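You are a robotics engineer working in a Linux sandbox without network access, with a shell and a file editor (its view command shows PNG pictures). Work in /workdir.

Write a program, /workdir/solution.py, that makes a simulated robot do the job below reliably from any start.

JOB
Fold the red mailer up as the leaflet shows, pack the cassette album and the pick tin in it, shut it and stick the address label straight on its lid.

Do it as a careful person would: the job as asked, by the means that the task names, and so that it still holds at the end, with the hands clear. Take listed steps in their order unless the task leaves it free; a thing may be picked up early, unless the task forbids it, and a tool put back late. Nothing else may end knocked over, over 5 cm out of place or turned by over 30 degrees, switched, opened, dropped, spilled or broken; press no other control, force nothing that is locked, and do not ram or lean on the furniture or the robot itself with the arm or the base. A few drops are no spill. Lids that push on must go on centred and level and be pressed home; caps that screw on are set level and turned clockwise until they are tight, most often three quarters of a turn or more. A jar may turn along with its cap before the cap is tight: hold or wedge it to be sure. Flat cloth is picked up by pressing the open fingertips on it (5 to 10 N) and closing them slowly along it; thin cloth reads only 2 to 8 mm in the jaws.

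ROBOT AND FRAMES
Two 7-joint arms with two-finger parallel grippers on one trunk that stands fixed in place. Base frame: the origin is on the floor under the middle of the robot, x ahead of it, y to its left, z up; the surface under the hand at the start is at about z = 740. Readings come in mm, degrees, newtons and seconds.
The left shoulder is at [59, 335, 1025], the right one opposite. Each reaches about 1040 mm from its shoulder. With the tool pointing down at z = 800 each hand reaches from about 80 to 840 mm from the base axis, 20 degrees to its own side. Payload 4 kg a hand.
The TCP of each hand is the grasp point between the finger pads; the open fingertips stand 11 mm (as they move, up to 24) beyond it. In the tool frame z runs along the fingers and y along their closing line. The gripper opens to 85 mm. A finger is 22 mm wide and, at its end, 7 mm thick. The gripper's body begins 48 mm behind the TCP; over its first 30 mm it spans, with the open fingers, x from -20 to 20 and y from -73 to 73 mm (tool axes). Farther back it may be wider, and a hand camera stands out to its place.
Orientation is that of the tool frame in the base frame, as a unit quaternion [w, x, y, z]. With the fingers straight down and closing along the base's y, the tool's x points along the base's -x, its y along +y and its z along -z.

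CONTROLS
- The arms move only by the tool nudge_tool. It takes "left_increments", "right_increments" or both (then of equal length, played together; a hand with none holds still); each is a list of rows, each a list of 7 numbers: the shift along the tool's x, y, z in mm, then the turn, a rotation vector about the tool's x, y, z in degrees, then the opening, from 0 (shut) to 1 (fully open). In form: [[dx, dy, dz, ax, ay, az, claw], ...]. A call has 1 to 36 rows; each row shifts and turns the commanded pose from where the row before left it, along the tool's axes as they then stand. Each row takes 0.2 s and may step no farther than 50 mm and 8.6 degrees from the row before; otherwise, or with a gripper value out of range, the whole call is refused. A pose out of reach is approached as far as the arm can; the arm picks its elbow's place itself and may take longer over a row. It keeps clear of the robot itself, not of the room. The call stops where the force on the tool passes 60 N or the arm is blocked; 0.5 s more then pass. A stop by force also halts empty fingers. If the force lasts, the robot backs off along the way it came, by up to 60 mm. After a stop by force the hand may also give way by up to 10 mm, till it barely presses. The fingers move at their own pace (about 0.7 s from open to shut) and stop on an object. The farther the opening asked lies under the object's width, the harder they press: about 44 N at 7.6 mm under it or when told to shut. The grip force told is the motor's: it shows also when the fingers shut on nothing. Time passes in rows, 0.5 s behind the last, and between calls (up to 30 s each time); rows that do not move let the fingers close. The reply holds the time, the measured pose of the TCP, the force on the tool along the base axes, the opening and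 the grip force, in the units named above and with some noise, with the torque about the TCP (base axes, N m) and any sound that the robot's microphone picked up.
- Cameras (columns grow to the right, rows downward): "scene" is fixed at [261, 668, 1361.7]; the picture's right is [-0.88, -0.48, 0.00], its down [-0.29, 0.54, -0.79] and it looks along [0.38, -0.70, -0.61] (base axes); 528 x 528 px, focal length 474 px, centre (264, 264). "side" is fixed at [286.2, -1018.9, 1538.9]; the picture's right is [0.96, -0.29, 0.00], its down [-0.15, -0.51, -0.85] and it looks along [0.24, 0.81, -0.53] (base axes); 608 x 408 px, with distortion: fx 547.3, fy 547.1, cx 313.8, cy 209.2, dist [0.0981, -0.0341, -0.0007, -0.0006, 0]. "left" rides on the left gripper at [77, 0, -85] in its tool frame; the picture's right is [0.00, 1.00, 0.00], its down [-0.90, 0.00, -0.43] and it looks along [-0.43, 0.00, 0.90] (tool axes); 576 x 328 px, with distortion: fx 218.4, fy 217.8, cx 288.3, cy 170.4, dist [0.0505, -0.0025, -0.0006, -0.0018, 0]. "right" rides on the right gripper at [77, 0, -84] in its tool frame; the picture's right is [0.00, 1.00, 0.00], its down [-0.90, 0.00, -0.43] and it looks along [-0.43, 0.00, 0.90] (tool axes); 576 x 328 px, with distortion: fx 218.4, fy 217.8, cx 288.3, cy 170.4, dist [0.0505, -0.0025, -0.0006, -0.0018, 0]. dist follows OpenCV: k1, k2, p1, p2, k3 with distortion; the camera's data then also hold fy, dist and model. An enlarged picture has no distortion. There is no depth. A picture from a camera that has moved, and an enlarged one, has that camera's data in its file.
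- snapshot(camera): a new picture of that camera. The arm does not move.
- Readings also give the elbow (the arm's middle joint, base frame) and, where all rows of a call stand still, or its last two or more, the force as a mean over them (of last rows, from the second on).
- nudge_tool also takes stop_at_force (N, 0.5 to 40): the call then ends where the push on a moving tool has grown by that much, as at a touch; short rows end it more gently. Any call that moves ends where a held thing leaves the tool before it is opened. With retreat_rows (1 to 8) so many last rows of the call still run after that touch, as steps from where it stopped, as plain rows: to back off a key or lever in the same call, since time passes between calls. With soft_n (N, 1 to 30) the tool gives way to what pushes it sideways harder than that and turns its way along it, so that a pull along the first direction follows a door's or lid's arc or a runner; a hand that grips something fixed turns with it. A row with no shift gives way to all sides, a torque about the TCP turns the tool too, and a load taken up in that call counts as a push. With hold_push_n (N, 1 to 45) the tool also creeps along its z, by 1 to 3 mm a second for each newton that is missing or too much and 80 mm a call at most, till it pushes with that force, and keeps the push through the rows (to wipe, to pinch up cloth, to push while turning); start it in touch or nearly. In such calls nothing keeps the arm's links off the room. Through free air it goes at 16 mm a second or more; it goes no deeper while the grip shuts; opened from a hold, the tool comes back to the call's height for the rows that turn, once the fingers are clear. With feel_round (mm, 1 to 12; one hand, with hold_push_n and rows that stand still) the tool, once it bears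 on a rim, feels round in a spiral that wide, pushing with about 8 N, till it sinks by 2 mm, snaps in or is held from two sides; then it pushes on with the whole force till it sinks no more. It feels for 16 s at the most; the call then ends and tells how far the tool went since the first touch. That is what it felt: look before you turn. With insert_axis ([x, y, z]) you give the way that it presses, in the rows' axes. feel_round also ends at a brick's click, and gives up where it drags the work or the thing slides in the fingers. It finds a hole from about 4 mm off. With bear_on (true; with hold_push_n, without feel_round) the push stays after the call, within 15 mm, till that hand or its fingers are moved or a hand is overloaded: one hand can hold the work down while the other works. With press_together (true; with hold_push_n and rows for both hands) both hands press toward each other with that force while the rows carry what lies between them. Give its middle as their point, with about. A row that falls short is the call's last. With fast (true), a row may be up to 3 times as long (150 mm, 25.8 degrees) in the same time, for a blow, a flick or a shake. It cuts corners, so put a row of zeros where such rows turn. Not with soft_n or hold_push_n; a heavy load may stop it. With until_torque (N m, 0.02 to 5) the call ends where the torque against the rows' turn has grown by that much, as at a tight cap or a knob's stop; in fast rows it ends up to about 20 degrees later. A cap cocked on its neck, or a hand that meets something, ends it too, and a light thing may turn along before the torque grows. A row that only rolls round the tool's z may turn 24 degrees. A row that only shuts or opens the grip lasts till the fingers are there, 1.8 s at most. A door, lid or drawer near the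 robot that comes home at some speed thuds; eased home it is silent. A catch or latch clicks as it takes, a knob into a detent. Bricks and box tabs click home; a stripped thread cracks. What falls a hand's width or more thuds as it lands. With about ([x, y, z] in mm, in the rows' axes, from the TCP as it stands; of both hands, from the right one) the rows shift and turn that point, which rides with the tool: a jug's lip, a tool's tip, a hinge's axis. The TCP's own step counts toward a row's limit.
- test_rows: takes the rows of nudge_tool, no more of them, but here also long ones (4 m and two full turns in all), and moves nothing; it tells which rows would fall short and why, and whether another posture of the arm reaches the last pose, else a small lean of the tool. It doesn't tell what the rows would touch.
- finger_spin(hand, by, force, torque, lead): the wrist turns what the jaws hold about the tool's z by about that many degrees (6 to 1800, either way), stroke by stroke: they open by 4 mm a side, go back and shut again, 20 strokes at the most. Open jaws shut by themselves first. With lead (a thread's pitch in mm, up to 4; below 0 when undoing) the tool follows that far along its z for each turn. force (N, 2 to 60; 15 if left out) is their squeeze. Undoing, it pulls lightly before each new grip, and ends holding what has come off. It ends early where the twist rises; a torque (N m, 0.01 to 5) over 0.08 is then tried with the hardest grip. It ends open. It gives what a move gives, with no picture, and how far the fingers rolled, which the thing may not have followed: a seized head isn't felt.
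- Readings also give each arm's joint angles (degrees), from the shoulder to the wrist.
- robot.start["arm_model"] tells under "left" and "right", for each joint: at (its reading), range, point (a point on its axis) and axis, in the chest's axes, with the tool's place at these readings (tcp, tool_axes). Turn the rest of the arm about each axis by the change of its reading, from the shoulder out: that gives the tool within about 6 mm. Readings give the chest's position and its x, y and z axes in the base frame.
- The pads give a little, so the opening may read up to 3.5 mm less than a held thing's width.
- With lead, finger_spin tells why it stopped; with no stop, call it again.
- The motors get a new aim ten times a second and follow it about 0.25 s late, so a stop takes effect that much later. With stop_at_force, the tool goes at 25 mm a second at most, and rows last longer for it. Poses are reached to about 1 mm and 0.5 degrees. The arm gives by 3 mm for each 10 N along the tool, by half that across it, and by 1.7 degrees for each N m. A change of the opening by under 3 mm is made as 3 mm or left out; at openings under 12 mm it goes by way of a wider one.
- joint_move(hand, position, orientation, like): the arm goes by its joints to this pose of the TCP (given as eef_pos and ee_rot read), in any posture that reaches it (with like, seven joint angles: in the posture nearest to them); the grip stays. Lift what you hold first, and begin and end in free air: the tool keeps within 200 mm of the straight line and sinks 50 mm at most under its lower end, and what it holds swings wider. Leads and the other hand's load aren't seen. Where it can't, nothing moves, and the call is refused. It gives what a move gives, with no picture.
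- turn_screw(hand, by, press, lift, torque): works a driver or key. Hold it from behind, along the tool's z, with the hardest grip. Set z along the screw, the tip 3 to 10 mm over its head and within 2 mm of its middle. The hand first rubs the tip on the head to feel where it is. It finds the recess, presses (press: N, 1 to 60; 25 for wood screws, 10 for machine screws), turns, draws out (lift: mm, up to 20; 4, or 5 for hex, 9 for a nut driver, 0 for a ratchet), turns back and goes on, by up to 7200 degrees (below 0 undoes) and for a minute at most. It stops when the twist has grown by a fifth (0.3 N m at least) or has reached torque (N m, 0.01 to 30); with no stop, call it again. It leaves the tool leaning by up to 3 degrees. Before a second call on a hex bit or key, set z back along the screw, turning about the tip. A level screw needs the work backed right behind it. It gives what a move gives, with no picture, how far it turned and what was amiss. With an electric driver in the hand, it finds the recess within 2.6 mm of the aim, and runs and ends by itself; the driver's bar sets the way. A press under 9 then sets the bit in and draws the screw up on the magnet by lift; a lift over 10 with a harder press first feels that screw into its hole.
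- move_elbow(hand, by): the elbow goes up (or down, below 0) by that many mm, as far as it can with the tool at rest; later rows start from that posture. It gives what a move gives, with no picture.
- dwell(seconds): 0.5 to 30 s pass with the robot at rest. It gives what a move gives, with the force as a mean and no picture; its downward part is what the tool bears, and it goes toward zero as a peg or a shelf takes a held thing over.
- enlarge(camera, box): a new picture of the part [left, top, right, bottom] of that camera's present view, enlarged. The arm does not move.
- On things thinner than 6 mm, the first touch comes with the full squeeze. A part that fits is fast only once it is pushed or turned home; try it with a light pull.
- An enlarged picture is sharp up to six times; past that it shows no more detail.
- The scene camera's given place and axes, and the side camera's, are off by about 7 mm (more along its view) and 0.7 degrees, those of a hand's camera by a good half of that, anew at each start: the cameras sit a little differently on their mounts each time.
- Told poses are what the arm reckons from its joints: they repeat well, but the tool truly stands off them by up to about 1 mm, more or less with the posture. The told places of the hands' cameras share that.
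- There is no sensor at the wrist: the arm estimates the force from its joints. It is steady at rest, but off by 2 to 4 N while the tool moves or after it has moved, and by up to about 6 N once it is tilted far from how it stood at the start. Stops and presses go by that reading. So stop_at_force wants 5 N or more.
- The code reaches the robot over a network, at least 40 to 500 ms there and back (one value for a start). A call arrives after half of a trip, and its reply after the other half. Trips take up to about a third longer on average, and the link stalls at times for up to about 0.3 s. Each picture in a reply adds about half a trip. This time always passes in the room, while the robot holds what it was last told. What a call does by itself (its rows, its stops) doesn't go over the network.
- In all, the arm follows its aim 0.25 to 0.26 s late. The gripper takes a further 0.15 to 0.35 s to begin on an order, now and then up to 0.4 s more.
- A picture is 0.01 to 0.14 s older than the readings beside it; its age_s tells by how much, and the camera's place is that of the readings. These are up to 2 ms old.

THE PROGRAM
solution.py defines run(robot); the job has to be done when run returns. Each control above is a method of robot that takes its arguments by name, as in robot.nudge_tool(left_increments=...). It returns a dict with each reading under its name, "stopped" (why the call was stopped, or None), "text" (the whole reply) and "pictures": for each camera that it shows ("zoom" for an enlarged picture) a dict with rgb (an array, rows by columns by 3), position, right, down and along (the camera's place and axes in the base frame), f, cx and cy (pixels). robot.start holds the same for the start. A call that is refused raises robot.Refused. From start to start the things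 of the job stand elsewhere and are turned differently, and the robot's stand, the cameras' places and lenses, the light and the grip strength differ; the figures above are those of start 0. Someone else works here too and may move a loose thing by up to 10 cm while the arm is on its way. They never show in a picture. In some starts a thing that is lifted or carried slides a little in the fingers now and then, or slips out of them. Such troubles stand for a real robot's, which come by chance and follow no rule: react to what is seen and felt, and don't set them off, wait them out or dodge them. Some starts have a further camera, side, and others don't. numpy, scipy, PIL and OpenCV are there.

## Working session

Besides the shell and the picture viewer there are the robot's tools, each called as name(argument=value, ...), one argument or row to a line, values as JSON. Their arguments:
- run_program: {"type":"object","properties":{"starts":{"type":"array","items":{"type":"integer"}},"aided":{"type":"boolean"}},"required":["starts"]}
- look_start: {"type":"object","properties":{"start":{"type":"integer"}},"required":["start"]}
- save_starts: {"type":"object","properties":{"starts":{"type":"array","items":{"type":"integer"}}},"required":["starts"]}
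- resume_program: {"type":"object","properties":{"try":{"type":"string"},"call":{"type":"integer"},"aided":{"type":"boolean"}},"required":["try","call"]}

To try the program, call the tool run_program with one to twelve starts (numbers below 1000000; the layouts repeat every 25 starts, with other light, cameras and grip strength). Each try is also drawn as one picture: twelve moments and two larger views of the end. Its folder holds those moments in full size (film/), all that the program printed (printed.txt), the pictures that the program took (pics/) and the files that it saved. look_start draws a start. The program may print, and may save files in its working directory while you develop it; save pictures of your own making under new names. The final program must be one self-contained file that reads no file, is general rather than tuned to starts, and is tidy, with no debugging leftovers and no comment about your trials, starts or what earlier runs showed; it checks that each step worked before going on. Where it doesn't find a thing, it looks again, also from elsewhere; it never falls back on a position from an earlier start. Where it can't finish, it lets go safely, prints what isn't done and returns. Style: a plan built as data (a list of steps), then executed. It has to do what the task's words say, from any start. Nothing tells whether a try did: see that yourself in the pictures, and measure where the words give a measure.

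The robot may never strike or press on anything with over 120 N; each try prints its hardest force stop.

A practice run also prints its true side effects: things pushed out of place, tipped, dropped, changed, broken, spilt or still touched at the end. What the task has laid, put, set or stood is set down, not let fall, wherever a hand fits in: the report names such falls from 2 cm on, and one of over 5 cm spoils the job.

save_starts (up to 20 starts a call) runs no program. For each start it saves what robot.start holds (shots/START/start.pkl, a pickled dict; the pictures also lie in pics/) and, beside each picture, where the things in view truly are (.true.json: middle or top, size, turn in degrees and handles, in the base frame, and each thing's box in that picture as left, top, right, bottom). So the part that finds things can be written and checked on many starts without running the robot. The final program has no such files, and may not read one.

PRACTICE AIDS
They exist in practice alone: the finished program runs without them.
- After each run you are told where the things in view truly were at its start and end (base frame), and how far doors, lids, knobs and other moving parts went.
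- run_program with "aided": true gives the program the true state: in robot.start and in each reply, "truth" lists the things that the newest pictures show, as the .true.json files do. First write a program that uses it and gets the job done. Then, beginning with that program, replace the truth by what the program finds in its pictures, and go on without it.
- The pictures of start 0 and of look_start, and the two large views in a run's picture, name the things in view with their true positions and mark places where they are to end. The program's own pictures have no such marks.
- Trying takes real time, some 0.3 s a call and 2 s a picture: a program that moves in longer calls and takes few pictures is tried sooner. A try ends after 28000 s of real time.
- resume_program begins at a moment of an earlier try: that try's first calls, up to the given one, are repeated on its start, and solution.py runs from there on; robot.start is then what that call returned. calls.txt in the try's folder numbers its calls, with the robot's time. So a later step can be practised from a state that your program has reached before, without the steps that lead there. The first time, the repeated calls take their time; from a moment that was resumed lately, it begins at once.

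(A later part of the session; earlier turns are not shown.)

```bash
cd /workdir; sed -E 's/ (RFE|RBE|RO|RR|RI|LFE|LBE|LO|LR|LI)=(8[6-9]|9[0-4])//g' runs/072_start8/log.txt | cut -c1-220
```

```text
193 533s == 11 move the box in from the edge
194 536s move_inward:1262 r[-13,-86,27] F[2,0,-1] e1 g9.5 T(495,3,1) FW=89 BW=84  
195 538s move_inward:1264 r[-12,-86,23] F[0,-1,7] e3 g9.5 T(558,-11,0) FW=89 BW=84  
199 545s   FIT0 move_inward:1265 MAILER x=559.7(+1.7) y=-11.2(-1.2) yaw=0.3(+0.3) BW=85.0(+0.7) L=-0.5(-0.6) m=0.96 n=470 0.1s
200 547s == 12 lean the lid back
202 556s lean_lid_back:1279 l[120,35,88] F[0,0,-2] e2 g0.0 T(561,-10,-1) FW=89 BW=84 L=-55  
204 564s lean_lid_back:1281 l[12,95,183] F[0,0,-2] e1 g0.0 T(558,-10,0) FW=89 BW=84 L=-31  
205 566s lean_lid_back:1283 r[-13,-84,106] F[1,-1,-1] e1 g29.6 T(558,-11,0) FW=89 BW=84 L=-30  
209 571s   FIT1 lean_lid_back:1285 MAILER x=559.4(+1.4) y=-11.2(-0.2) yaw=-0.2(-0.2) BW=85.7(+1.8) L=-32.0(-1.5) m=0.92 n=537 0.1s
211 575s == 13 lay the cassette flat
215 582s   FIT2 lay_cassette:1316 CASSETTE_STANDING x=825.0 y=297.9 yaw=8.7 m=0.99 n=172 cassette[824, 297, 774] y9 t0 0.0s
217 592s swing left [66, 33, 104, 100, 141, -79, -57] 
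219 600s lay_cassette:1323/feel:814 l[254,309,47] F[2,0,0] e1 g61.6 T(558,-11,0) L=-30 cassette[824, 297, 774] y9 t0  
220 603s lay_cassette:1326 l[254,309,47] F[0,-1,-2] e1 g16.7 T(558,-11,0) L=-30 cassette[817, 296, 775] y9 t11  
221 607s lay_cassette:1329/carry:818 l[152,417,38] F[-1,2,-1] e1 g16.7 T(558,-11,0) cassette[724, 405, 772] y0 t61  
222 609s lay_cassette:1331/feel:814 l[152,417,30] F[0,1,0] e1 g16.7 T(558,-11,0) cassette[724, 405, 764] y0 t61  
223 610s lay_cassette:1332/grip:821 l[152,417,29] F[0,0,-1] e1 g22.4 T(558,-11,0) cassette[723, 405, 762] y0 t65  
224 615s lay_cassette:1333 l[118,417,18] F[2,0,-1] e0 g22.4 T(558,-11,0) cassette[719, 404, 748] y0 t90  
225 616s lay_cassette:1334 l[98,417,108] F[1,0,-2] e1 g22.4 T(558,-11,0) cassette[719, 404, 748] y0 t90  
229 623s   FIT3 lay_cassette:1316 CASSETTE_LYING x=720.4 y=404.8 yaw=0.2 m=0.99 n=176 cassette[719, 404, 748] y0 t90 0.0s
230 625s == 14 pack the cassette
234 632s   FIT4 pack:1373 MAILER x=559.6(+1.6) y=-12.5(-1.5) yaw=0.2(+0.2) BW=84.5(+0.6) L=-30.5(-0.0) m=0.96 n=546 0.1s
238 638s   FIT5 pack:1374 CASSETTE_LYING x=720.4 y=404.9 yaw=0.1 m=0.98 n=176 cassette[719, 404, 748] y0 t90 0.0s
240 643s   FIT6 pack:1374 CASSETTE_LYING x=719.3 y=404.0 yaw=0.4 m=1.00 n=88 cassette[719, 404, 748] y0 t90 0.0s
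241 647s pack:1374/feel:814 l[160,417,8] F[0,-2,-2] e2 g85.1 T(558,-11,0) cassette[719, 404, 748] y0 t90  
242 649s pack:1374/take:1365 l[160,417,3] F[1,-2,-2] e1 g69.2 T(558,-11,0) cassette[718, 404, 749] y0 t90  
243 655s pack:1382/carry:818 l[-1,-1,47] F[2,-2,-1] e1 g69.2 T(558,-11,0) FW=89 BW=84 L=-30 cassette[559, -13, 792] y0 t90  
244 658s pack:1383/feel:814 l[0,-1,11] F[1,1,4] e5 g69.2 T(558,-12,0 z3 t2) FW=89 BW=84 cassette[560, -13, 756] y0 t91  
245 660s pack:1384/grip:821 l[0,-1,13] F[0,0,-2] e5 g74.5 T(561,-12,0) FW=86 BW=84 cassette[562, -13, 752] y0 t90  
246 662s pack:1387 l[-1,0,74] F[-1,0,-2] e2 g74.5 T(561,-12,0) FW=86 BW=84 L=-31 cassette[561, -13, 751] y0 t90  
247 664s pack:1388 l[-10,0,134] F[-1,0,-2] e1 g74.5 T(561,-12,0) FW=86 BW=84 L=-31 cassette[561, -13, 751] y0 t90  
251 668s   FIT7 pack:1389 CASSETTE_LYING x=560.9 y=-13.0 yaw=0.3 z=2.0 m=0.51 n=176 cassette[561, -13, 751] y0 t90 0.0s
252 670s == 15 pack the tin
256 678s   FIT8 pack:1373 MAILER x=563.0(+2.0) y=-12.9(-0.9) yaw=0.2(+0.2) BW=84.2(+0.3) L=-31.0(-0.0) m=0.92 n=546 0.1s
260 684s   FIT9 pack:1374 TIN x=721.5 y=261.0 yaw=24.4 m=1.00 n=124 tin[722, 261, 750] y24 t0 0.0s
262 689s   FIT10 pack:1374 TIN x=722.8 y=259.7 yaw=24.3 m=1.00 n=62 tin[722, 261, 750] y24 t0 0.0s
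263 693s pack:1374/feel:814 l[160,272,11] F[1,-2,-1] e2 g85.1 T(561,-12,0) FW=86 BW=84 L=-31 tin[722, 261, 750] y24 t0  
264 696s pack:1374/take:1365 l[160,271,2] F[0,-2,-1] e1 g52.8 T(561,-12,0) FW=86 BW=84 L=-31 tin[721, 260, 750] y24 t0  
265 701s pack:1382/carry:818 l[-1,-1,46] F[0,-1,-3] e2 g52.8 T(561,-12,0) FW=86 BW=84 L=-31 tin[562, -13, 794] y0 t0  
266 703s pack:1383/feel:814 l[-1,-1,22] F[-1,-2,0] e2 g52.8 T(561,-12,0) FW=86 BW=84 tin[561, -12, 770] y0 t0  
267 705s pack:1384/grip:821 l[-1,0,23] F[-1,-2,0] e2 g57.8 T(561,-12,0) FW=86 BW=84 tin[561, -12, 770] y0 t0  
268 707s pack:1387 l[-1,-1,74] F[1,1,-3] e2 g58.1 T(561,-12,0) FW=86 BW=84 L=-31 tin[561, -12, 770] y0 t0  
269 708s pack:1388 l[-11,-1,135] F[2,-2,-3] e2 g58.1 T(561,-12,0) FW=86 BW=84 L=-31 tin[561, -12, 770] y0 t0  
273 712s   FIT11 pack:1389 TIN x=561.0 y=-12.1 yaw=0.3 z=15.4 m=0.98 n=124 tin[561, -12, 770] y0 t0 0.0s
274 714s == 16 hold the lid upright
278 721s   FIT12 hold_lid:1438 MAILER x=563.6(+2.6) y=-12.0(-0.0) yaw=0.0(+0.0) BW=85.6(+1.7) L=-32.3(-1.3) m=0.92 n=534 0.1s
280 730s hold_lid:1443 r[115,-32,129] F[3,2,1] e1 g70.7 T(561,-12,0) BW=84 L=-31  
281 740s hold_lid:1444 r[58,-31,149] F[2,3,3] e1 g8.4 T(542,-9,-5) BW=84 L=-7  
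281 740s FAILED the lid is not in the fingers ['hold_lid:1446']
281 740s END failed at 16 hold the lid upright: the lid is not in the fingers T(542,-9,-5) BW=84 L=-7 cassette[542, -12, 751] y-4 t90 tin[543, -11, 770] y-5 t0 label[732, -233, 816] y-25 t0
```

```bash
cd /workdir; wc -l src/*.py tools/*.py; cat src/a_base.py
```

```text
  366 src/a_base.py
  376 src/b_see.py
  172 src/c_job.py
  291 src/d_fold.py
  191 src/e_pack.py
  108 src/f_shut.py
   87 src/g_label.py
   53 src/z_plan.py
    7 tools/build.py
   16 tools/cam.py
   16 tools/clear.py
   90 tools/devtail.py
   16 tools/fv.py
   36 tools/geo.py
   52 tools/ik.py
   23 tools/kin.py
   18 tools/off2.py
   21 tools/offline.py
   12 tools/sheet.py
   19 tools/summ.py
   41 tools/vt.py
 2011 total
"""Folds the red mailer, packs the cassette and the tin, shuts the lid and sticks the label on it.

Lengths are in mm, angles in degrees.  The mailer's own frame has its origin under the middle of
its floor, u toward the lid, v to the left and z up.
"""
import re
from collections import namedtuple

import cv2
import numpy as np
from scipy.spatial import cKDTree
from scipy.spatial.transform import Rotation

X, Y, Z = np.eye(3)
TABLE = 740.0
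SIDE = {'left': 1, 'right': -1}
OTHER = {'left': 'right', 'right': 'left'}


class Failed(Exception):
    """A step did not work."""


# ---------------------------------------------------------------------------------------------
# Geometry
# ---------------------------------------------------------------------------------------------

def vec(*values):
    return np.array(values, float)


def unit(v):
    return np.asarray(v, float) / np.linalg.norm(v)


def skew(v):
    return np.array([[0, -v[2], v[1]], [v[2], 0, -v[0]], [-v[1], v[0], 0]], float)


def rot(axis, degrees):
    k, a = skew(axis), np.radians(degrees)
    return np.eye(3) + np.sin(a) * k + (1 - np.cos(a)) * k @ k


def turn_between(a, b):
    """Rotation vector, in the axes of a, that turns a into b."""
    return Rotation.from_matrix(a.T @ b).as_rotvec(degrees=True)


def turned(rotvec):
    return Rotation.from_rotvec(rotvec, degrees=True).as_matrix()


def wrap(degrees, period=360):
    return (degrees + period / 2) % period - period / 2


def aim(z, x):
    """Tool axes from the direction of the fingers and of the camera's side."""
    return np.column_stack([x, np.cross(z, x), z])


class Frame:
    """A place and axes."""

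    def __init__(self, origin=(0, 0, 0), axes=np.eye(3)):
        self.origin, self.axes = np.asarray(origin, float), axes

    def __call__(self, points):
        return np.asarray(points, float) @ self.axes.T + self.origin

    def __mul__(self, other):
        if isinstance(other, Frame):
            return Frame(self(other.origin), self.axes @ other.axes)
        return Pose(self(other.tip), self.axes @ other.axes, other.gap)

    @property
    def yaw(self):
        return np.degrees(np.arctan2(self.axes[1, 0], self.axes[0, 0]))

    def local(self, points):
        return (np.asarray(points, float) - self.origin) @ self.axes


def on_table(x, y, yaw=0.0):
    return Frame((x, y, TABLE), rot(Z, yaw))


def hinge(point, axis, degrees):
    axes = rot(axis, degrees)
    return Frame(point - axes @ point, axes)


# ---------------------------------------------------------------------------------------------
# The hands and arms
# ---------------------------------------------------------------------------------------------

DOWN = aim(-Z, -X)
CAMERA = vec(77, 0, -85)
FINGERTIP = np.array([[a * 11, b * 7, 0] for a in (1, -1) for b in (1, -1)]
                     + [[a * 8, b * 13, -6.5] for a in (1, -1) for b in (1, -1)], float)


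def finger_length(gap):
    """How far the fingertips stand beyond the TCP at this opening."""
    return np.sqrt(57.5 ** 2 - (gap / 2 - 5.6) ** 2) - 33.0


class Pose(namedtuple('Pose', 'tip axes gap', defaults=[0.0])):
    """A hand: the point between its fingertips, its axes and its opening."""

    @property
    def tcp(self):
        return self.tip - self.axes[:, 2] * finger_length(self.gap)

    def moved(self, *shift):
        return self._replace(tip=self.tip + vec(*shift))

    def backed(self, distance):
        return self._replace(tip=self.tip - self.axes[:, 2] * distance)

    def opened(self, gap):
        return self._replace(gap=gap)

    def jaws(self, gap):
        """Only the fingers move."""
        return self.opened(gap).backed(finger_length(self.gap) - finger_length(gap))

    def at_height(self, z):
        return self.moved(0, 0, max(0, z - self.tip[2]))

    def towards(self, other, t):
        return Pose(self.tip + (other.tip - self.tip) * t,
                    self.axes @ turned(turn_between(self.axes, other.axes) * t),
                    self.gap + (other.gap - self.gap) * t)

    def steps_to(self, other, mm, deg):
        far = max(np.linalg.norm(other.tcp - self.tcp) / mm,
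                  np.linalg.norm(turn_between(self.axes, other.axes)) / deg)
        return max(1, int(np.ceil(far - 1e-6)))


def lean(hand, out=0.0, forward=0.0, camera=0.0):
    """Tool axes with the wrist leaning out to the hand's own side and the fingers pointing forward.

    The camera is on the robot's side at camera = 0 and on the inner side at 90.
    """
    s = SIDE[hand]
    return rot(Y, -forward) @ rot(X, -s * out) @ rot(Z, s * camera) @ DOWN


def touching(axes, point, direction):
    """Shut fingers that just touch a surface at a point, pushing in a direction."""
    return Pose(point - direction * max(FINGERTIP @ axes.T @ direction), axes)


def watching(point, axes, distance, gap=85.0):
    """A hand whose camera has a point in the middle of its free view."""
    ray = rot(Y, -12) @ Z
    return Pose(point - axes @ (CAMERA + distance * ray - finger_length(gap) * Z), axes, gap)


def hand_balls(pose):
    """Balls (x, y, z, radius) that enclose a hand and its wrist."""
    half = pose.gap / 2
    balls = [(x, s * (half + 5), z, 9) for s in (1, -1) for x in (-5, 5) for z in (-7, -18, -29, -40)]
    balls += [(x, s * y, z, r) for s in (1, -1) for x in (-6, 6) for y, z, r in
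              ((half + 8, -52, 15), (half * 0.7 + 22, -66, 15), (half * 0.5 + 37, -80, 15),
               (half * 0.25 + 50, -92, 15), (half * 0.4 + 12, -78, 15), (40, -106, 18))]
    balls += [(0, 0, -102, 26), (0, 0, -130, 42), (-38, 0, -130, 26), (45, 0, -140, 26),
              (78, 0, -120, 26), (55, -22, -185, 28), (55, 22, -185, 28)]
    balls += [(0, 0, z, 48) for z in range(-170, -340, -40)]
    balls = np.array(balls, float)
    return np.column_stack([Frame(pose.tip, pose.axes)(balls[:, :3]), balls[:, 3]])


def along_path(path, mm=25.0, deg=7.0):
    poses = [path[0]]
    for a, b in zip(path, path[1:]):
        n = a.steps_to(b, mm, deg)
        poses += [a.towards(b, k / n) for k in range(1, n + 1)]
    return poses


def sweep(path):
    return np.array([hand_balls(pose) for pose in along_path(path)])


class Room:
    """Points on the things, and balls round the other arm, that a hand has to keep clear of."""

    def __init__(self, points, balls=((0, 0, 0, 0),)):
        self.tree, self.balls = cKDTree(np.vstack([[(0, 0, 0)], *points])), np.array(balls, float)

    def clearance(self, balls):
        things = self.tree.query(balls[..., :3], distance_upper_bound=150)[0]
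        arm = np.linalg.norm(balls[..., None, :3] - self.balls[:, :3], axis=-1) - self.balls[:, 3]
        return (np.minimum(things, arm.min(-1)) - balls[..., 3]).min(-1)

    def route(self, start, end):
        """The lowest way between two poses that is free."""
        def crowding(path):
            return np.sum(np.maximum(0, 25 - self.clearance(sweep(path))) ** 3) + 300 * len(along_path(path))

        heights = [max(start.tip[2], end.tip[2]), TABLE + 130, TABLE + 200, TABLE + 270]
        return min([[start, end]] + [[start, start.at_height(z), end.at_height(z), end] for z in heights], key=crowding)


class Arm:
    """Kinematics of one arm, for many postures at once."""

    def __init__(self, hand, start):
        model = start['arm_model'][hand]
        chest = Frame(start['chest position'], np.array(start['chest axes']).T)
        self.side = SIDE[hand]
        self.zero = np.array(model['at'])
        self.low, self.high = np.array(model['range']).T
        self.points = chest(model['point'])
        self.axes = np.array([chest.axes @ unit(a) for a in model['axis']])
        self.tool = chest * Frame(model['tcp'], np.array(model['tool_axes']).T)

    def forward(self, q):
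        """TCP, tool axes, joint places and joint axes."""
        angles = np.radians(q - self.zero)[:, :, None, None]
        r, t = np.tile(np.eye(3), (len(q), 1, 1)), np.zeros((len(q), 3))
        places, axes = [], []
        for i, (point, axis) in enumerate(zip(self.points, self.axes)):
            places.append(r @ point + t)
            axes.append(r @ axis)
            k = skew(axis)
            r = r @ (np.eye(3) + np.sin(angles[:, i]) * k + (1 - np.cos(angles[:, i])) * (k @ k))
            t = places[-1] - r @ point
        return r @ self.tool.origin + t, r @ self.tool.axes, np.stack(places, 1), np.stack(axes, 1)

    def solve(self, q, pose, rounds):
        """Postures near q that reach a pose, and by how much each misses it."""
        goal = pose.tcp
        for _ in range(rounds):
            tcp, r, places, axes = self.forward(q)
            error = np.hstack([(goal - tcp) / 300,
                               Rotation.from_matrix(pose.axes @ r.transpose(0, 2, 1)).as_rotvec()])
            jac = np.concatenate([np.cross(axes, tcp[:, None] - places) / 300, axes], 2)
            normal = jac.transpose(0, 2, 1) @ jac + 1e-3 * np.eye(6)
            step = (jac @ np.linalg.solve(normal, error[..., None]))[..., 0]
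            step /= np.maximum(1, np.abs(step).max(1, keepdims=True) / 0.3)
            q = np.clip(q + np.degrees(step), self.low, self.high)
        return q, np.linalg.norm(error, axis=1) * 300

    def postures(self, pose):
        """Many different postures, elbow up, that reach a pose."""
        seeds = np.random.default_rng(0).uniform(self.low, self.high, (80, 7)) * [.35, 0, .6, .7, .8, .7, .9]
        q, miss = self.solve(seeds + [0, 60, 0, 0, 0, 0, 0], pose, 50)
        return q[(miss < 1) & (q[:, 1] > 0)]

    def links(self, q):
        """Points along the upper arm and the forearm."""
        places = self.forward(q)[2]
        t = np.linspace(0, 1, 7)[None, :, None]
        return np.concatenate([places[:, a, None] * (1 - t) + places[:, b, None] * t
                               for a, b in ((1, 3), (3, 5))], 1)

    def ease(self, q, poses, other):
        """How easily each posture follows the poses: about the degrees that its joints have to spare."""
        worst = np.full(len(q), 30.0)
        for pose in poses:
            q, miss = self.solve(q, pose, 4)
            links = self.links(q)
            elbow = links[:, 6]
            apart = np.linalg.norm(links[:, 4:, None] - other[:, :3], axis=3) - other[:, 3] - 48
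            worst = np.min([worst, np.minimum(q - self.low, self.high - q).min(1), np.abs(q[:, 5]) + 5,
                            (elbow[:, 2] - TABLE - 140) / 5, 33 - 3 * miss, 5 + apart.min((1, 2)) / 3,
                            (780 - elbow[:, 1] * self.side) / 4,
                            (elbow[:, 1] * self.side + np.maximum(elbow[:, 0] - 100, 0)) / 5], axis=0)
        return worst


class Rig:
    """The robot, moved by poses of its fingertips."""

    def __init__(self, robot):
        self.robot = robot
        self.reply = robot.start
        self.arms = {hand: Arm(hand, robot.start) for hand in SIDE}
        self.told = {hand: self.measured(hand) for hand in SIDE}
        self.heard = ''

    def note(self, reply):
        self.reply = reply
        self.heard += reply['text']
        return reply

    def gap(self, hand):
        return self.reply[hand + '_finger_gap']

    def force(self, hand):
        return np.array(self.reply[hand + '_ft_force'])

    def joints(self, hand):
        return np.array([self.reply[hand + '_joint angles']], float)

    def measured(self, hand, gap=None):
        gap = np.clip(self.gap(hand), 0, 85) if gap is None else gap
        w, x, y, z = self.reply[hand + '_ee_rot']
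        axes = Rotation.from_quat([x, y, z, w]).as_matrix()
        return Pose(self.reply[hand + '_eef_pos'] + axes[:, 2] * finger_length(gap), axes, gap)

    def balls(self, hand):
        links = self.arms[hand].links(self.joints(hand))[0]
        return np.vstack([hand_balls(self.measured(hand)), np.column_stack([links, np.full(len(links), 58)])])

    def wait(self, seconds):
        self.note(self.robot.dwell(seconds=seconds))

    def rows(self, goals, mm, deg):
        """Poses of both hands, row by row, from where they are through the goals."""
        rows, now = [], self.told
        for goal in goals:
            n = max(now[hand].steps_to(goal[hand], mm, deg) for hand in SIDE)
            rows += [{hand: now[hand].towards(goal[hand], k / n) for hand in SIDE} for k in range(1, n + 1)]
            now = goal
        return rows

    def increments(self, hand, rows):
        poses = [self.told[hand]] + [row[hand] for row in rows]
        return [[*(a.axes.T @ (b.tcp - a.tcp)).tolist(), *turn_between(a.axes, b.axes).tolist(),
                 float(np.clip(b.gap / 85, 0, 1))] for a, b in zip(poses, poses[1:])]

    def move(self, paths, mm=40.0, deg=8.0, carrying=False, **options):
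        """Moves the hands in step along their paths.  Returns why they were stopped, if they were."""
        goals = [{hand: paths[hand][min(i, len(paths[hand]) - 1)] if hand in paths else self.told[hand]
                  for hand in SIDE} for i in range(max(map(len, paths.values())))]
        rows, hands = self.rows(goals, mm, deg), list(paths)
        for _ in range(30):
            part = rows[:36]
            sent = {hand + '_increments': self.increments(hand, part) for hand in hands}
            stopped = self.note(self.robot.nudge_tool(**sent, **options))['stopped']
            if not stopped:
                self.told, rows = dict(part[-1]), rows[36:]
                if not rows:
                    break
                continue
            row = re.search(r'row (\d+)', stopped)
            done = min(int(row.group(1)), len(part)) if row else 1
            self.told = {hand: self.measured(hand, part[done - 1][hand].gap) for hand in SIDE}
            if carrying or 'left the tool' not in stopped:
                break
            rows, hands = self.rows(rows[done - 1:done], min(mm, 8), deg) + rows[done:], list(SIDE)
        return stopped

    def swing(self, hand, pose, posture):
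        """Goes to a pose by the joints; both ends must be high above the table."""
        x, y, z, w = Rotation.from_matrix(pose.axes).as_quat().tolist()
        pose = pose.opened(self.told[hand].gap)
        self.note(self.robot.joint_move(hand=hand, position=pose.tcp.tolist(), orientation=[w, x, y, z],
                                        like=posture.tolist()))
        self.told[hand] = self.measured(hand, pose.gap) if self.reply['stopped'] else pose

    def home(self, hand, axes=None, gap=None):
        """A pose high up on the hand's own side."""
        axes = lean(hand, 15) if axes is None else axes
        tip = vec(440, SIDE[hand] * 330, TABLE + 310) + axes[:, 2] * [170, 110, 0]
        return Pose(tip, axes, self.told[hand].gap if gap is None else gap)

    def ease(self, hand, path, postures=None):
        postures = self.joints(hand) if postures is None else postures
        return self.arms[hand].ease(postures, along_path(path, 50, 12), self.balls(OTHER[hand]))
```

```bash
cd /workdir; cat src/b_see.py
```

```text
from a_base import *


# ---------------------------------------------------------------------------------------------
# Shapes of the things
# ---------------------------------------------------------------------------------------------

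def mirrored(half):
    return half + [(u, -v) for u, v in half[::-1]]


def mailer_panels():
    """Name: parent, a point on the crease, its axis and the outline, all in the flat blank."""
    panels = {
        'floor': (None, None, None, mirrored([(-54, 88), (54, 88)])),
        'front': ('floor', (-54, 0), Y, mirrored([(-54, 85), (-104, 85), (-104, 10.5), (-96.5, 7.5)])),
        'back': ('floor', (54, 0), -Y, mirrored([(54, 85), (105, 85)])),
        'lid': ('back', (105, 0), -Y, mirrored([(105, 76), (209, 76)])),
        'flap': ('lid', (209, 0), -Y, mirrored([(209, 72), (235, 71.5), (247, 65), (253, 52)])),
    }
    sides = (
        ('front ear', 'front', 85, [(-56, 85), (-56, 129.5), (-60.5, 133.5), (-86, 133.5), (-100, 109), (-102, 85)]),
        ('back ear', 'back', 85, [(57, 85), (57, 129.5), (61.5, 133.5), (86.5, 133.5), (100.5, 109), (102.5, 85)]),
        ('wing', 'lid', 77, [(106, 76), (113, 89), (122, 99), (133, 107.5), (152, 118), (187.5, 118), (202.5, 76)]),
        ('outer', 'floor', 88.5, [(-55, 88), (-55, 139), (55, 139), (55, 88)]),
        ('ridge', '{} outer', 139.5, [(-50.5, 139), (-50.5, 146), (50.5, 146), (50.5, 139)]),
        ('inner', '{} ridge', 146, [(-50.5, 146), (-47.5, 193.5), (47.5, 193.5), (50.5, 146)]),
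    )
    for side, s in SIDE.items():
        for name, parent, crease, outline in sides:
            panels[f'{side} {name}'] = (parent.format(side), (0, s * crease), s * X, [(u, s * v) for u, v in outline])
    return panels


PANELS = mailer_panels()


def fold(angles):
    """Where each panel of the flat blank has gone, with the creases at these angles."""
    frames = {}
    for name, (parent, point, axis, _) in PANELS.items():
        frames[name] = frames[parent] * hinge(vec(*point, 1.5), axis, angles.get(name, 0)) if parent else Frame()
    return frames


def rectangle(length, width, corner=0.0):
    arc = np.radians([0, 30, 60, 90] if corner else [0])
    quarter = [(length / 2 - corner + corner * np.cos(a), width / 2 - corner + corner * np.sin(a)) for a in arc]
    return mirrored(quarter + [(-u, v) for u, v in quarter[::-1]])


def dotted(outline, spacing=4.0):
    corners = np.array(outline, float)
    points = []
    for a, b in zip(corners, np.roll(corners, -1, 0)):
        n = max(1, int(round(np.linalg.norm(b - a) / spacing)))
        points += [a + (b - a) * k / n for k in range(n)]
    return np.column_stack([points, np.zeros(len(points))])


def place(state):
    return on_table(state['x'], state['y'], state['yaw'])


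class Shape:
    """Flat faces of one colour.  A state (a dict of numbers) says where they are."""

    def __init__(self, colour, outlines, frames, thickness=0.0):
        self.colour, self.frames, self.thickness = colour, frames, thickness
        self.loops = [dotted(outline) for outline in outlines]
        self.starts = np.cumsum([0] + [len(loop) for loop in self.loops])
        self.next = np.concatenate([np.roll(np.arange(a, b), -1) for a, b in zip(self.starts, self.starts[1:])])

    def faces(self, state):
        """Points round the faces, and the faces' normals there."""
        frames = self.frames(state)
        return (np.vstack([f(loop) for f, loop in zip(frames, self.loops)]),
                np.repeat([f.axes[:, 2] for f in frames], np.diff(self.starts), 0))

    def pixels(self, faces, view, fix=None):
        points, normals = faces
        facing = np.sign(np.sum((view.frame.origin - points) * normals, 1, keepdims=True))
        return view.project(points + normals * facing * self.thickness / 2, fix)

    def draw(self, pixels, size, scale=1.0):
        mask = np.zeros(size, np.uint8)
        for loop in np.split(pixels, self.starts[1:-1]):
            loop = loop[np.isfinite(loop[:, 0])]
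            if len(loop) > 2:
                cv2.fillPoly(mask, [np.round(((loop + 0.5) * scale - 0.5) * 8).astype(np.int32)], 1, shift=3)
        return mask


def slab(colour, outline, frame, thickness=0.0):
    return Shape(colour, [outline], lambda state: [place(state) * Frame(state.get('z', 0) * Z) * frame], thickness)


MAILER = Shape('red', [panel[3] for panel in PANELS.values()],
               lambda state: [place(state) * f * Frame(1.5 * Z) for f in fold(state).values()], 3.0)
CASSETTE_STANDING = slab('yellow', rectangle(69, 109), Frame(34.5 * Z, rot(Y, -90)), 17.0)
CASSETTE_LYING = slab('yellow', rectangle(69, 109), Frame(17 * Z))
TIN = slab('teal', rectangle(53, 83, 9), Frame(20 * Z))
LABEL = slab('white', rectangle(60, 90), Frame(75.5 * Z))


# ---------------------------------------------------------------------------------------------
# Pictures
# ---------------------------------------------------------------------------------------------

class Camera:
    """What is learnt of a camera: how it really sits (shift and turn) and the table's colour in it."""

    def __init__(self, on_hand):
        self.fix = np.zeros(6)
        self.doubt = np.repeat([4.0, 0.5] if on_hand else [8.0, 0.8], 3)
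        self.table = None


class View:
    """One picture, free of distortion, and which of its pixels the robot may hide."""

    COARSE = 0.5

    def __init__(self, camera, picture, balls):
        self.camera = camera
        self.focal = vec(picture['f'], picture.get('fy', picture['f']))
        self.centre = vec(picture['cx'], picture['cy']) - 0.5
        axes = np.column_stack([picture[key] for key in ('right', 'down', 'along')])
        self.frame = Frame(picture['position'], Rotation.from_matrix(axes).as_matrix())
        rgb = np.ascontiguousarray(picture['rgb'][..., :3], np.float32)
        self.size = rgb.shape[:2]
        inside = np.ones(self.size, np.float32)
        if 'dist' in picture:
            matrix = np.array([[self.focal[0], 0, self.centre[0]], [0, self.focal[1], self.centre[1]], [0, 0, 1]])
            rgb, inside = (cv2.undistort(image, matrix, np.array(picture['dist'], float)) for image in (rgb, inside))
        self.rgb = cv2.GaussianBlur(rgb, (0, 0), 0.6) + 3
        self.inside = cv2.erode(inside, np.ones((5, 5)), borderValue=0) > 0.99
        self.hidden = self.covered(balls)
        if camera.table is None:
            camera.table = self.table_colour()
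        self.rgb /= camera.table
        self.redness, self.blueness = (np.log(self.rgb[..., k] / self.rgb[..., 1]) for k in (0, 2))
        self.table = (np.hypot(self.redness, self.blueness) < 0.09) & (self.rgb[..., 1] > 0.4)
        self.trusted = self.inside & (self.table | ~self.hidden)
        self.paints = {}

    def project(self, points, fix=None):
        fix = self.camera.fix if fix is None else fix
        seen = (self.frame.local(points) - fix[:3]) @ turned(fix[3:])
        depth = np.where(seen[..., 2:] > 12, seen[..., 2:], np.nan)
        return seen[..., :2] / depth * self.focal + self.centre

    def sample(self, image, pixels):
        pixels = np.nan_to_num(pixels, nan=-9).astype(np.float32)
        flat = pixels.reshape(len(pixels), -1, 2)
        values = cv2.remap(image.astype(np.float32), flat[..., 0], flat[..., 1], cv2.INTER_LINEAR)
        return values.reshape(pixels.shape[:-1] + image.shape[2:])

    def covered(self, balls):
        rows, columns = np.mgrid[1.5:self.size[0]:4, 1.5:self.size[1]:4]
        rays = np.dstack([(np.dstack([columns, rows]) - self.centre) / self.focal, np.ones_like(rows)])
        centres = self.frame.local(balls[:, :3])
        distance = np.linalg.norm(centres, axis=1)
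        radius = balls[:, 3] + 0.015 * distance
        along = rays / np.linalg.norm(rays, axis=2, keepdims=True) @ centres.T
        hit = (along > 0) & (distance ** 2 - along ** 2 < radius ** 2) & (distance > 1.3 * radius)
        return cv2.resize(hit.any(2).astype(np.float32), self.size[::-1]) > 0.1

    def table_colour(self):
        grid = np.dstack([*np.mgrid[560:880:10, -450:450:10], np.full((32, 90), TABLE)])
        pixels = self.project(grid)
        colours = self.sample(self.rgb, pixels)[self.sample(self.inside & ~self.hidden, pixels) > 0.9]
        plain = colours[colours.max(1) < 1.6 * colours.min(1)]
        if len(plain) < 100:
            raise Failed('the table is not in view')
        return np.median(plain[plain[:, 1] >= np.median(plain[:, 1])], 0)

    def paint(self, colour):
        """The pixels of a colour, a picture that fades evenly at its border, and a coarse map of votes."""
        if colour not in self.paints:
            red, green, blue = self.rgb.transpose(2, 0, 1)
            if colour == 'red':
                mask, level = (self.redness > 0.42) & (self.blueness > -0.25) & (red - green > 0.06), red - green
            elif colour == 'teal':
                mask, level = (self.redness < -0.4) & (self.blueness < 0.3) & (green - red > 0.1), green - red
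            elif colour == 'yellow':
                mask, level = (self.blueness < -0.33) & (np.abs(self.redness - 0.1) < 0.2) & (green - blue > 0.1), green - blue
            else:
                mask, level = (self.blueness > 0.06) & (np.abs(self.redness) < 0.15) & (blue > 0.95), blue
            if colour != 'red':
                mask = hulls(mask)
            votes = np.where(mask & self.inside, 1.0, -1.0 * self.trusted).astype(np.float32)
            self.paints[colour] = mask, level, cv2.resize(votes, None, fx=self.COARSE, fy=self.COARSE,
                                                          interpolation=cv2.INTER_AREA)
        return self.paints[colour]


def hulls(mask):
    """Fills out the blobs of a mask over the print on them."""
    mask = cv2.morphologyEx(mask.astype(np.uint8), cv2.MORPH_OPEN, np.ones((2, 2), np.uint8))
    mask = cv2.morphologyEx(mask, cv2.MORPH_CLOSE, np.ones((5, 5), np.uint8))
    for contour in cv2.findContours(mask, cv2.RETR_EXTERNAL, cv2.CHAIN_APPROX_SIMPLE)[0]:
        cv2.fillConvexPoly(mask, cv2.convexHull(contour), 1)
    return mask > 0


# ---------------------------------------------------------------------------------------------
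# Fitting shapes to pictures
# ---------------------------------------------------------------------------------------------

def agreement(shape, state, views):
    """Coarse pixels of the shape's colour inside its outline, less those of other colours."""
    faces, total = shape.faces(state), 0.0
    for view in views:
        votes = view.paint(shape.colour)[2]
        total += float(np.sum(votes * shape.draw(shape.pixels(faces, view), votes.shape, view.COARSE)))
    return total


def climb(shape, state, views, doubts, sizes=(1.0, 0.5, 0.25)):
    """Changes one number after the other, within about its doubt, while the agreement grows."""
    start, state = state, dict(state)

    def merit(trial):
        return agreement(shape, trial, views) - 6 * sum(((trial[k] - start[k]) / d) ** 2 for k, d in doubts.items())

    best = merit(state)
    for size in sizes:
        for _ in range(4):
            before = best
            for key, doubt in doubts.items():
                for step in (size * doubt, -size * doubt):
                    trial = {**state, key: state[key] + step}
                    score = merit(trial)
                    if score > best:
                        best, state = score, trial
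                        break
            if best == before:
                break
    return state


def border(shape, faces, view, reach):
    """Compares a shape's outline with a picture.

    Returns the outline's points that should be seen, their outward directions, and how many
    pixels farther out the colour really ends (nan where it does not within reach).
    """
    pixels = shape.pixels(faces, view)
    drawn = shape.draw(pixels, view.size)
    along = pixels[shape.next] - pixels
    with np.errstate(invalid='ignore', divide='ignore'):
        normal = along[:, ::-1] * [1, -1] / np.linalg.norm(along, axis=1, keepdims=True)
    middle = pixels + along / 2
    beside = view.sample(drawn, middle[:, None] + normal[:, None] * vec(-3.5, -2, 2, 3.5)[:, None])
    balance = beside[:, :2].mean(1) - beside[:, 2:].mean(1)
    normal *= np.sign(balance)[:, None]
    index = np.flatnonzero((np.abs(balance) > 0.9) & (view.sample(view.trusted, middle + 3 * normal) > 0.9))
    if not len(index):
        return index, np.zeros((0, 2)), np.zeros(0)
    offsets = np.arange(-reach - 3, reach + 4)
    line = middle[index, None] + normal[index, None] * offsets[:, None]
    mask, level, _ = view.paint(shape.colour)
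    painted, trusted = view.sample(mask, line) > 0.5, view.sample(view.trusted, line) > 0.5
    ends = painted[:, 1:-5] & painted[:, 2:-4] & ~painted[:, 3:-3] & ~painted[:, 4:-2] & trusted[:, 5:-1]
    nearest = np.argmin(np.where(ends, np.abs(offsets[2:-4] + 0.5), 1e9), 1)
    rows = np.arange(len(index))
    profile = view.sample(level, line)[rows[:, None], nearest[:, None] + np.arange(6)]
    high, low = profile[:, :3].max(1, keepdims=True), profile[:, 3:].min(1, keepdims=True)
    share = np.clip((profile - low) / np.maximum(high - low, 1e-3), 0, 1)
    falling = np.maximum.accumulate(share[:, ::-1], 1)[:, ::-1]
    miss = offsets[nearest] - 0.5 + falling.sum(1)
    return index, normal[index], np.where(ends[rows, nearest], miss, np.nan)


class Fit(namedtuple('Fit', 'state spread match count')):
    """A state, how unsure its numbers are, the share of the outline that fits, and its length."""

    @property
    def good(self):
        return self.match > 0.65 and self.count > 30

    @property
    def merit(self):
        return self.match ** 3 * self.count


def refine(shape, state, views, doubts, expected=None, calibrate=False, reaches=(10, 8, 6, 4, 3, 3)):
    """Lays a shape's outline on the border of its colour; may also find how the cameras really sit."""
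    state, expected, keys = dict(state), expected or state, list(doubts)
    cameras = list({id(view.camera): view.camera for view in views}.values()) if calibrate else []
    prior = np.concatenate([[doubts[k] for k in keys]] + [camera.doubt for camera in cameras]) ** -2.0
    for reach in reaches:
        faces = shape.faces(state)
        nudged = [shape.faces({**state, key: state[key] + 0.1}) for key in keys]
        away = np.concatenate([[state[k] - expected[k] for k in keys]] + [camera.fix for camera in cameras])
        normal, pull, misses = np.diag(prior), -prior * away, []
        for view in views:
            index, outward, miss = border(shape, faces, view, reach)
            misses.append(miss)
            moved = [shape.pixels(f, view) for f in nudged]
            base = shape.pixels(faces, view)
            for camera in cameras:
                moved += [shape.pixels(faces, view, camera.fix + 0.1 * e) if camera is view.camera else base
                          for e in np.eye(6)]
            change = (np.array(moved) - base) / 0.1
            slope = np.nan_to_num(np.sum((change[:, index] + change[:, shape.next[index]]) / 2 * outward, 2).T)
            miss = np.nan_to_num(miss, nan=1e3)
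            weight = 0.25 * np.maximum(0, 1 - (miss / (reach + 0.5)) ** 2) ** 2 / (1 + (miss / (reach / 3)) ** 2)
            normal = normal + slope.T @ (slope * weight[:, None])
            pull = pull + slope.T @ (weight * miss)
        step = np.linalg.solve(normal, pull)
        for key, change in zip(keys, step):
            state[key] += change
        for camera, change in zip(cameras, step[len(keys):].reshape(-1, 6)):
            camera.fix = camera.fix + change
    misses = np.nan_to_num(np.concatenate(misses), nan=9)
    spread = dict(zip(keys, np.sqrt(np.diag(np.linalg.inv(normal)))))
    return Fit(state, spread, float(np.mean(np.abs(misses) < 2)) if len(misses) else 0.0, len(misses))


def track(shape, expected, views, doubts):
    """Finds a shape near where it is expected."""
    return refine(shape, climb(shape, expected, views, doubts), views, doubts, expected)


def search(shape, known, views, turns, doubts):
    """Finds a shape anywhere on the table."""
    xs, ys = np.mgrid[400:1000:5, -650:650:5].astype(float)
    points = shape.faces({**known, 'x': 0, 'y': 0, 'yaw': 0})[0]
    middle, size = points.mean(0), np.ptp(points, axis=0)
    grid = np.dstack([xs, ys, np.full_like(xs, middle[2])])
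    votes = 0
    for view in views:
        pixels = view.project(grid)
        mask = view.paint(shape.colour)[0]
        votes = votes + view.sample(np.where(mask, 1.0, -1.0 * view.trusted), pixels)
    blur = max(1.5, size[:2].min() / 20)
    votes = np.subtract(*(cv2.GaussianBlur(np.maximum(votes, 0), (0, 0), k * blur) for k in (1, 3)))
    wide = {'x': size.max() / 10, 'y': size.max() / 10, 'yaw': 10}
    fits = []
    for _ in range(6):
        peak = np.unravel_index(np.argmax(votes), votes.shape)
        if fits and votes[peak] < 0.02:
            break
        guesses = [{**known, **dict(zip('xy', grid[peak] - rot(Z, yaw) @ middle)), 'yaw': yaw} for yaw in turns]
        for guess in sorted(guesses, key=lambda guess: -agreement(shape, guess, views))[:2]:
            fits.append(refine(shape, climb(shape, guess, views, wide), views, {**wide, **doubts}))
        votes[np.hypot(xs - xs[peak], ys - ys[peak]) < size.max() * 0.6] = 0
    return max(fits, key=lambda fit: fit.merit)


def table_edge(views):
    """The x of the table's near edge, as a line over y: its slope and its x at y = 0."""
    xs, ys = np.mgrid[400:640:1, -400:400:8].astype(float)
    found = []
    for view in views:
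        pixels = view.project(np.dstack([xs, ys, np.full_like(xs, TABLE)]))
        table = view.sample(view.table, pixels) > 0.5
        free = view.sample(view.trusted & ~view.paint('red')[0], pixels) > 0.9
        level = view.sample(view.rgb[..., 2], pixels)
        for j in range(xs.shape[1]):
            runs = np.convolve(table[:, j], np.ones(25), 'valid') == 25
            i = int(np.argmax(runs))
            if runs[i] and i > 12 and free[i - 12:i + 12, j].all() and level[i - 8, j] < 0.8 * level[i + 6, j]:
                profile = level[i - 8:i + 7, j]
                share = np.clip((profile - profile[:6].min()) / (profile[-1] - profile[:6].min()), 0, 1)
                found.append((ys[0, j], xs[i + 6, 0] + 0.5 - share.sum()))
    if len(found) < 20:
        raise Failed("the table's edge is not in view")
    y, x = np.array(found).T
    line = vec(0, np.median(x))
    for limit in (12, 5, 2.5):
        near = np.abs(x - np.polyval(line, y)) < limit
        line = np.polyfit(y[near], x[near], 1)
    return line
```

```bash
cd /workdir; cat src/c_job.py
```

```text
from b_see import *


# ---------------------------------------------------------------------------------------------
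# What is known, and how it is kept up to date
# ---------------------------------------------------------------------------------------------

def block(frame, depth, width, height):
    """Points that fill a block standing on a frame."""
    spans = ((-depth / 2, depth / 2), (-width / 2, width / 2), (0, height))
    return frame(np.stack(np.meshgrid(*[np.linspace(a, b, int((b - a) / 9) + 2) for a, b in spans]), -1).reshape(-1, 3))


def mailer_points(state):
    loops = np.split(MAILER.faces(state)[0], MAILER.starts[1:-1])
    return np.vstack([loop.mean(0) + (loop - loop.mean(0)) * k for loop in loops for k in (1, 0.65, 0.3)])


Thing = namedtuple('Thing', 'hand shapes doubts')
THINGS = {
    'cassette': Thing('left', (CASSETTE_STANDING, CASSETTE_LYING), {}),
    'tin': Thing('left', (TIN,), {}),
    'label': Thing('right', (LABEL,), {'z': 3}),
}
BULK = {CASSETTE_STANDING: (0, 17, 109, 69), CASSETTE_LYING: (0, 69, 109, 17), TIN: (0, 53, 83, 20),
        LABEL: (53, 122, 120, 76)}
OVERVIEWS = ((15, 5, 0), (35, 10, 90), (10, 20, -45))
MAILER_VIEWS = ((30, 25, 0), (45, 0, 45), (15, 35, 0), (40, 15, -30))


class Job:
    """The robot, its cameras and what is known of the things."""

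    def __init__(self, robot):
        self.rig = Rig(robot)
        self.cameras = {name: Camera(name in SIDE) for name in robot.start['pictures']}
        self.mailer = {}
        self.things = {}
        self.edge = None

    @property
    def box(self):
        return place(self.mailer)

    def edge_at(self, y):
        return float(np.polyval(self.edge, y))

    def edge_u(self):
        """Where the table ends under the mailer."""
        return self.edge_at(self.mailer['y']) - self.mailer['x']

    def obstacles(self, but=()):
        return [block(place(state) * Frame(BULK[shape][0] * X), *BULK[shape][1:])
                for name, (shape, state) in self.things.items() if name not in but]

    def room(self, hand, but=()):
        mailer = [mailer_points(self.mailer)] if self.mailer else []
        return Room(self.obstacles(but) + mailer, self.rig.balls(OTHER[hand]))

    # Moving

    def move(self, paths, frame=None, **options):
        """Moves the hands along paths that are given in a frame, the mailer's if none is named."""
        frame = frame or self.box
        stopped = self.rig.move({hand: [frame * pose for pose in path] for hand, path in paths.items()}, **options)
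        if stopped:
            raise Failed(stopped)

    def go(self, hand, path, frame=None, **options):
        self.move({hand: path}, frame, **options)

    def feel(self, hand, path, **options):
        """Moves along a path, in the base frame, as far as a touch.  Returns whether there was one."""
        return bool(self.rig.move({hand: path}, stop_at_force=9, **options))

    def carry(self, hand, path, **options):
        """Carries a thing along a path in the base frame.  Returns whether it got to the end."""
        return not self.rig.move({hand: path}, carrying=True, **options)

    def grip(self, hand, gap):
        self.go(hand, [self.rig.told[hand].jaws(gap)], Frame())

    def reach(self, hand, path, frame=None):
        """Brings a free hand to the start of a path, clear of the things, in a posture that suits the path."""
        rig, room = self.rig, self.room(hand)
        path = [(frame or self.box) * pose for pose in path]
        route = room.route(rig.told[hand], path[0])
        ease = rig.ease(hand, route + path)[0]
        if ease < 15:
            home = rig.home(hand, path[0].axes)
            postures, onward = rig.arms[hand].postures(home), room.route(home, path[0])
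            eases = rig.ease(hand, onward + path, postures) if len(postures) else [ease]
            if max(eases) > ease + 3:
                best = np.argmax(eases - np.abs(postures - rig.joints(hand)).max(1) / 40)
                rig.move({hand: room.route(rig.told[hand], rig.home(hand, rig.told[hand].axes))[1:]})
                rig.swing(hand, home, postures[best])
                route = onward
        self.go(hand, route[1:] + path[:1], Frame())

    def park(self, hand):
        self.reach(hand, [self.rig.home(hand, gap=85)], Frame())

    # Looking

    def see(self, camera):
        picture = self.rig.robot.snapshot(camera=camera)['pictures'][camera]
        return View(self.cameras[camera], picture, np.vstack([self.rig.balls(hand) for hand in SIDE]))

    def look(self, hand, point, distance, axes):
        """A picture of a point, from as near to that distance as there is room for."""
        room = self.room(hand)
        poses = [watching(point, axes, distance + more) for more in (0, 30, 60, 100)]
        self.reach(hand, [max(poses, key=lambda pose: min(30, room.clearance(hand_balls(pose))))], Frame())
        return self.see(hand)

    def measure(self, hands, doubts=None, slack=5.0):
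        """Finds the mailer anew, and the angles of the creases that are in doubt."""
        doubts = {'x': slack, 'y': slack, 'yaw': slack / 2, **(doubts or {})}
        spots = [(hand, angles) for angles in MAILER_VIEWS for hand in hands]
        for pair in zip(spots[::2], spots[1::2]):
            views = [self.look(hand, self.box((30, 0, 30)), 330, lean(hand, *angles)) for hand, angles in pair]
            fit = track(MAILER, self.mailer, views, doubts)
            if not fit.good:
                rough = search(MAILER, self.mailer, views, range(-60, 61, 15), doubts)
                fit = max(fit, track(MAILER, rough.state, views, doubts), key=lambda f: f.match)
            if fit.good:
                self.mailer = fit.state
                return fit
        raise Failed('the mailer is not seen as it should be')

    def find(self, name, views=()):
        """Looks closely at a thing; where it is not, searches the table for it."""
        hand, shapes, doubts = THINGS[name]
        for spot in ((700, 280), (620, 100), (780, 350), (600, 420), None):
            if views:
                fits = {shape: search(shape, dict.fromkeys(doubts, 0), views, range(-75, 90, 30), doubts) for shape in shapes}
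                shape = max(fits, key=lambda shape: fits[shape].merit)
                self.things[name] = shape, fits[shape].state
            shape, state = self.things[name]
            state = {**state, 'yaw': wrap(state['yaw'], 180)}
            middle = shape.faces(state)[0].mean(0)
            facing = rot(Z, np.clip(state['yaw'], -30, 30))
            views = [self.look(hand, middle, 260, facing @ lean(hand, *angles)) for angles in ((-5, 25, 0), (25, 20, 0))]
            fit = track(shape, state, views, {'x': 10, 'y': 10, 'yaw': 8, **doubts})
            if fit.good:
                self.things[name] = shape, {**fit.state, 'yaw': wrap(fit.state['yaw'], 180)}
                return self.things[name]
            if spot:
                views.append(self.look(hand, vec(spot[0], SIDE[hand] * spot[1], TABLE), 420, lean(hand, 10, 15)))
        del self.things[name]
        raise Failed(f'the {name} is not to be found')


def survey(job):
    """Finds the blank and, by its known outline, how the cameras really sit; then the other things."""
    job.mailer, job.things = {}, {}
    job.move({hand: [job.rig.home(hand, gap=85)] for hand in SIDE}, Frame())
    for camera in job.cameras.values():
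        camera.fix = np.zeros(6)
    views = [job.see(name) for name in job.cameras]
    state = search(MAILER, dict.fromkeys(PANELS, 0.0), views, range(-60, 61, 15), {}).state
    for hand in SIDE:
        views += [job.look(hand, place(state)((60, 0, 0)), 410, lean(hand, *angles)) for angles in OVERVIEWS]
        job.park(hand)
    doubts = {'x': 20, 'y': 20, 'yaw': 5}
    job.mailer = refine(MAILER, state, views, doubts, calibrate=True, reaches=(12, 8, 6, 4, 3, 3, 2, 2)).state
    near = [view for view in views if view.camera in (job.cameras['left'], job.cameras['right'])]
    if not all(refine(MAILER, job.mailer, [view], {'x': 0.1}, reaches=(3,)).good for view in near[2:]):
        raise Failed('the blank is not seen alike in all pictures')
    job.edge = table_edge(near)
    for name in THINGS:
        job.find(name, views)
```

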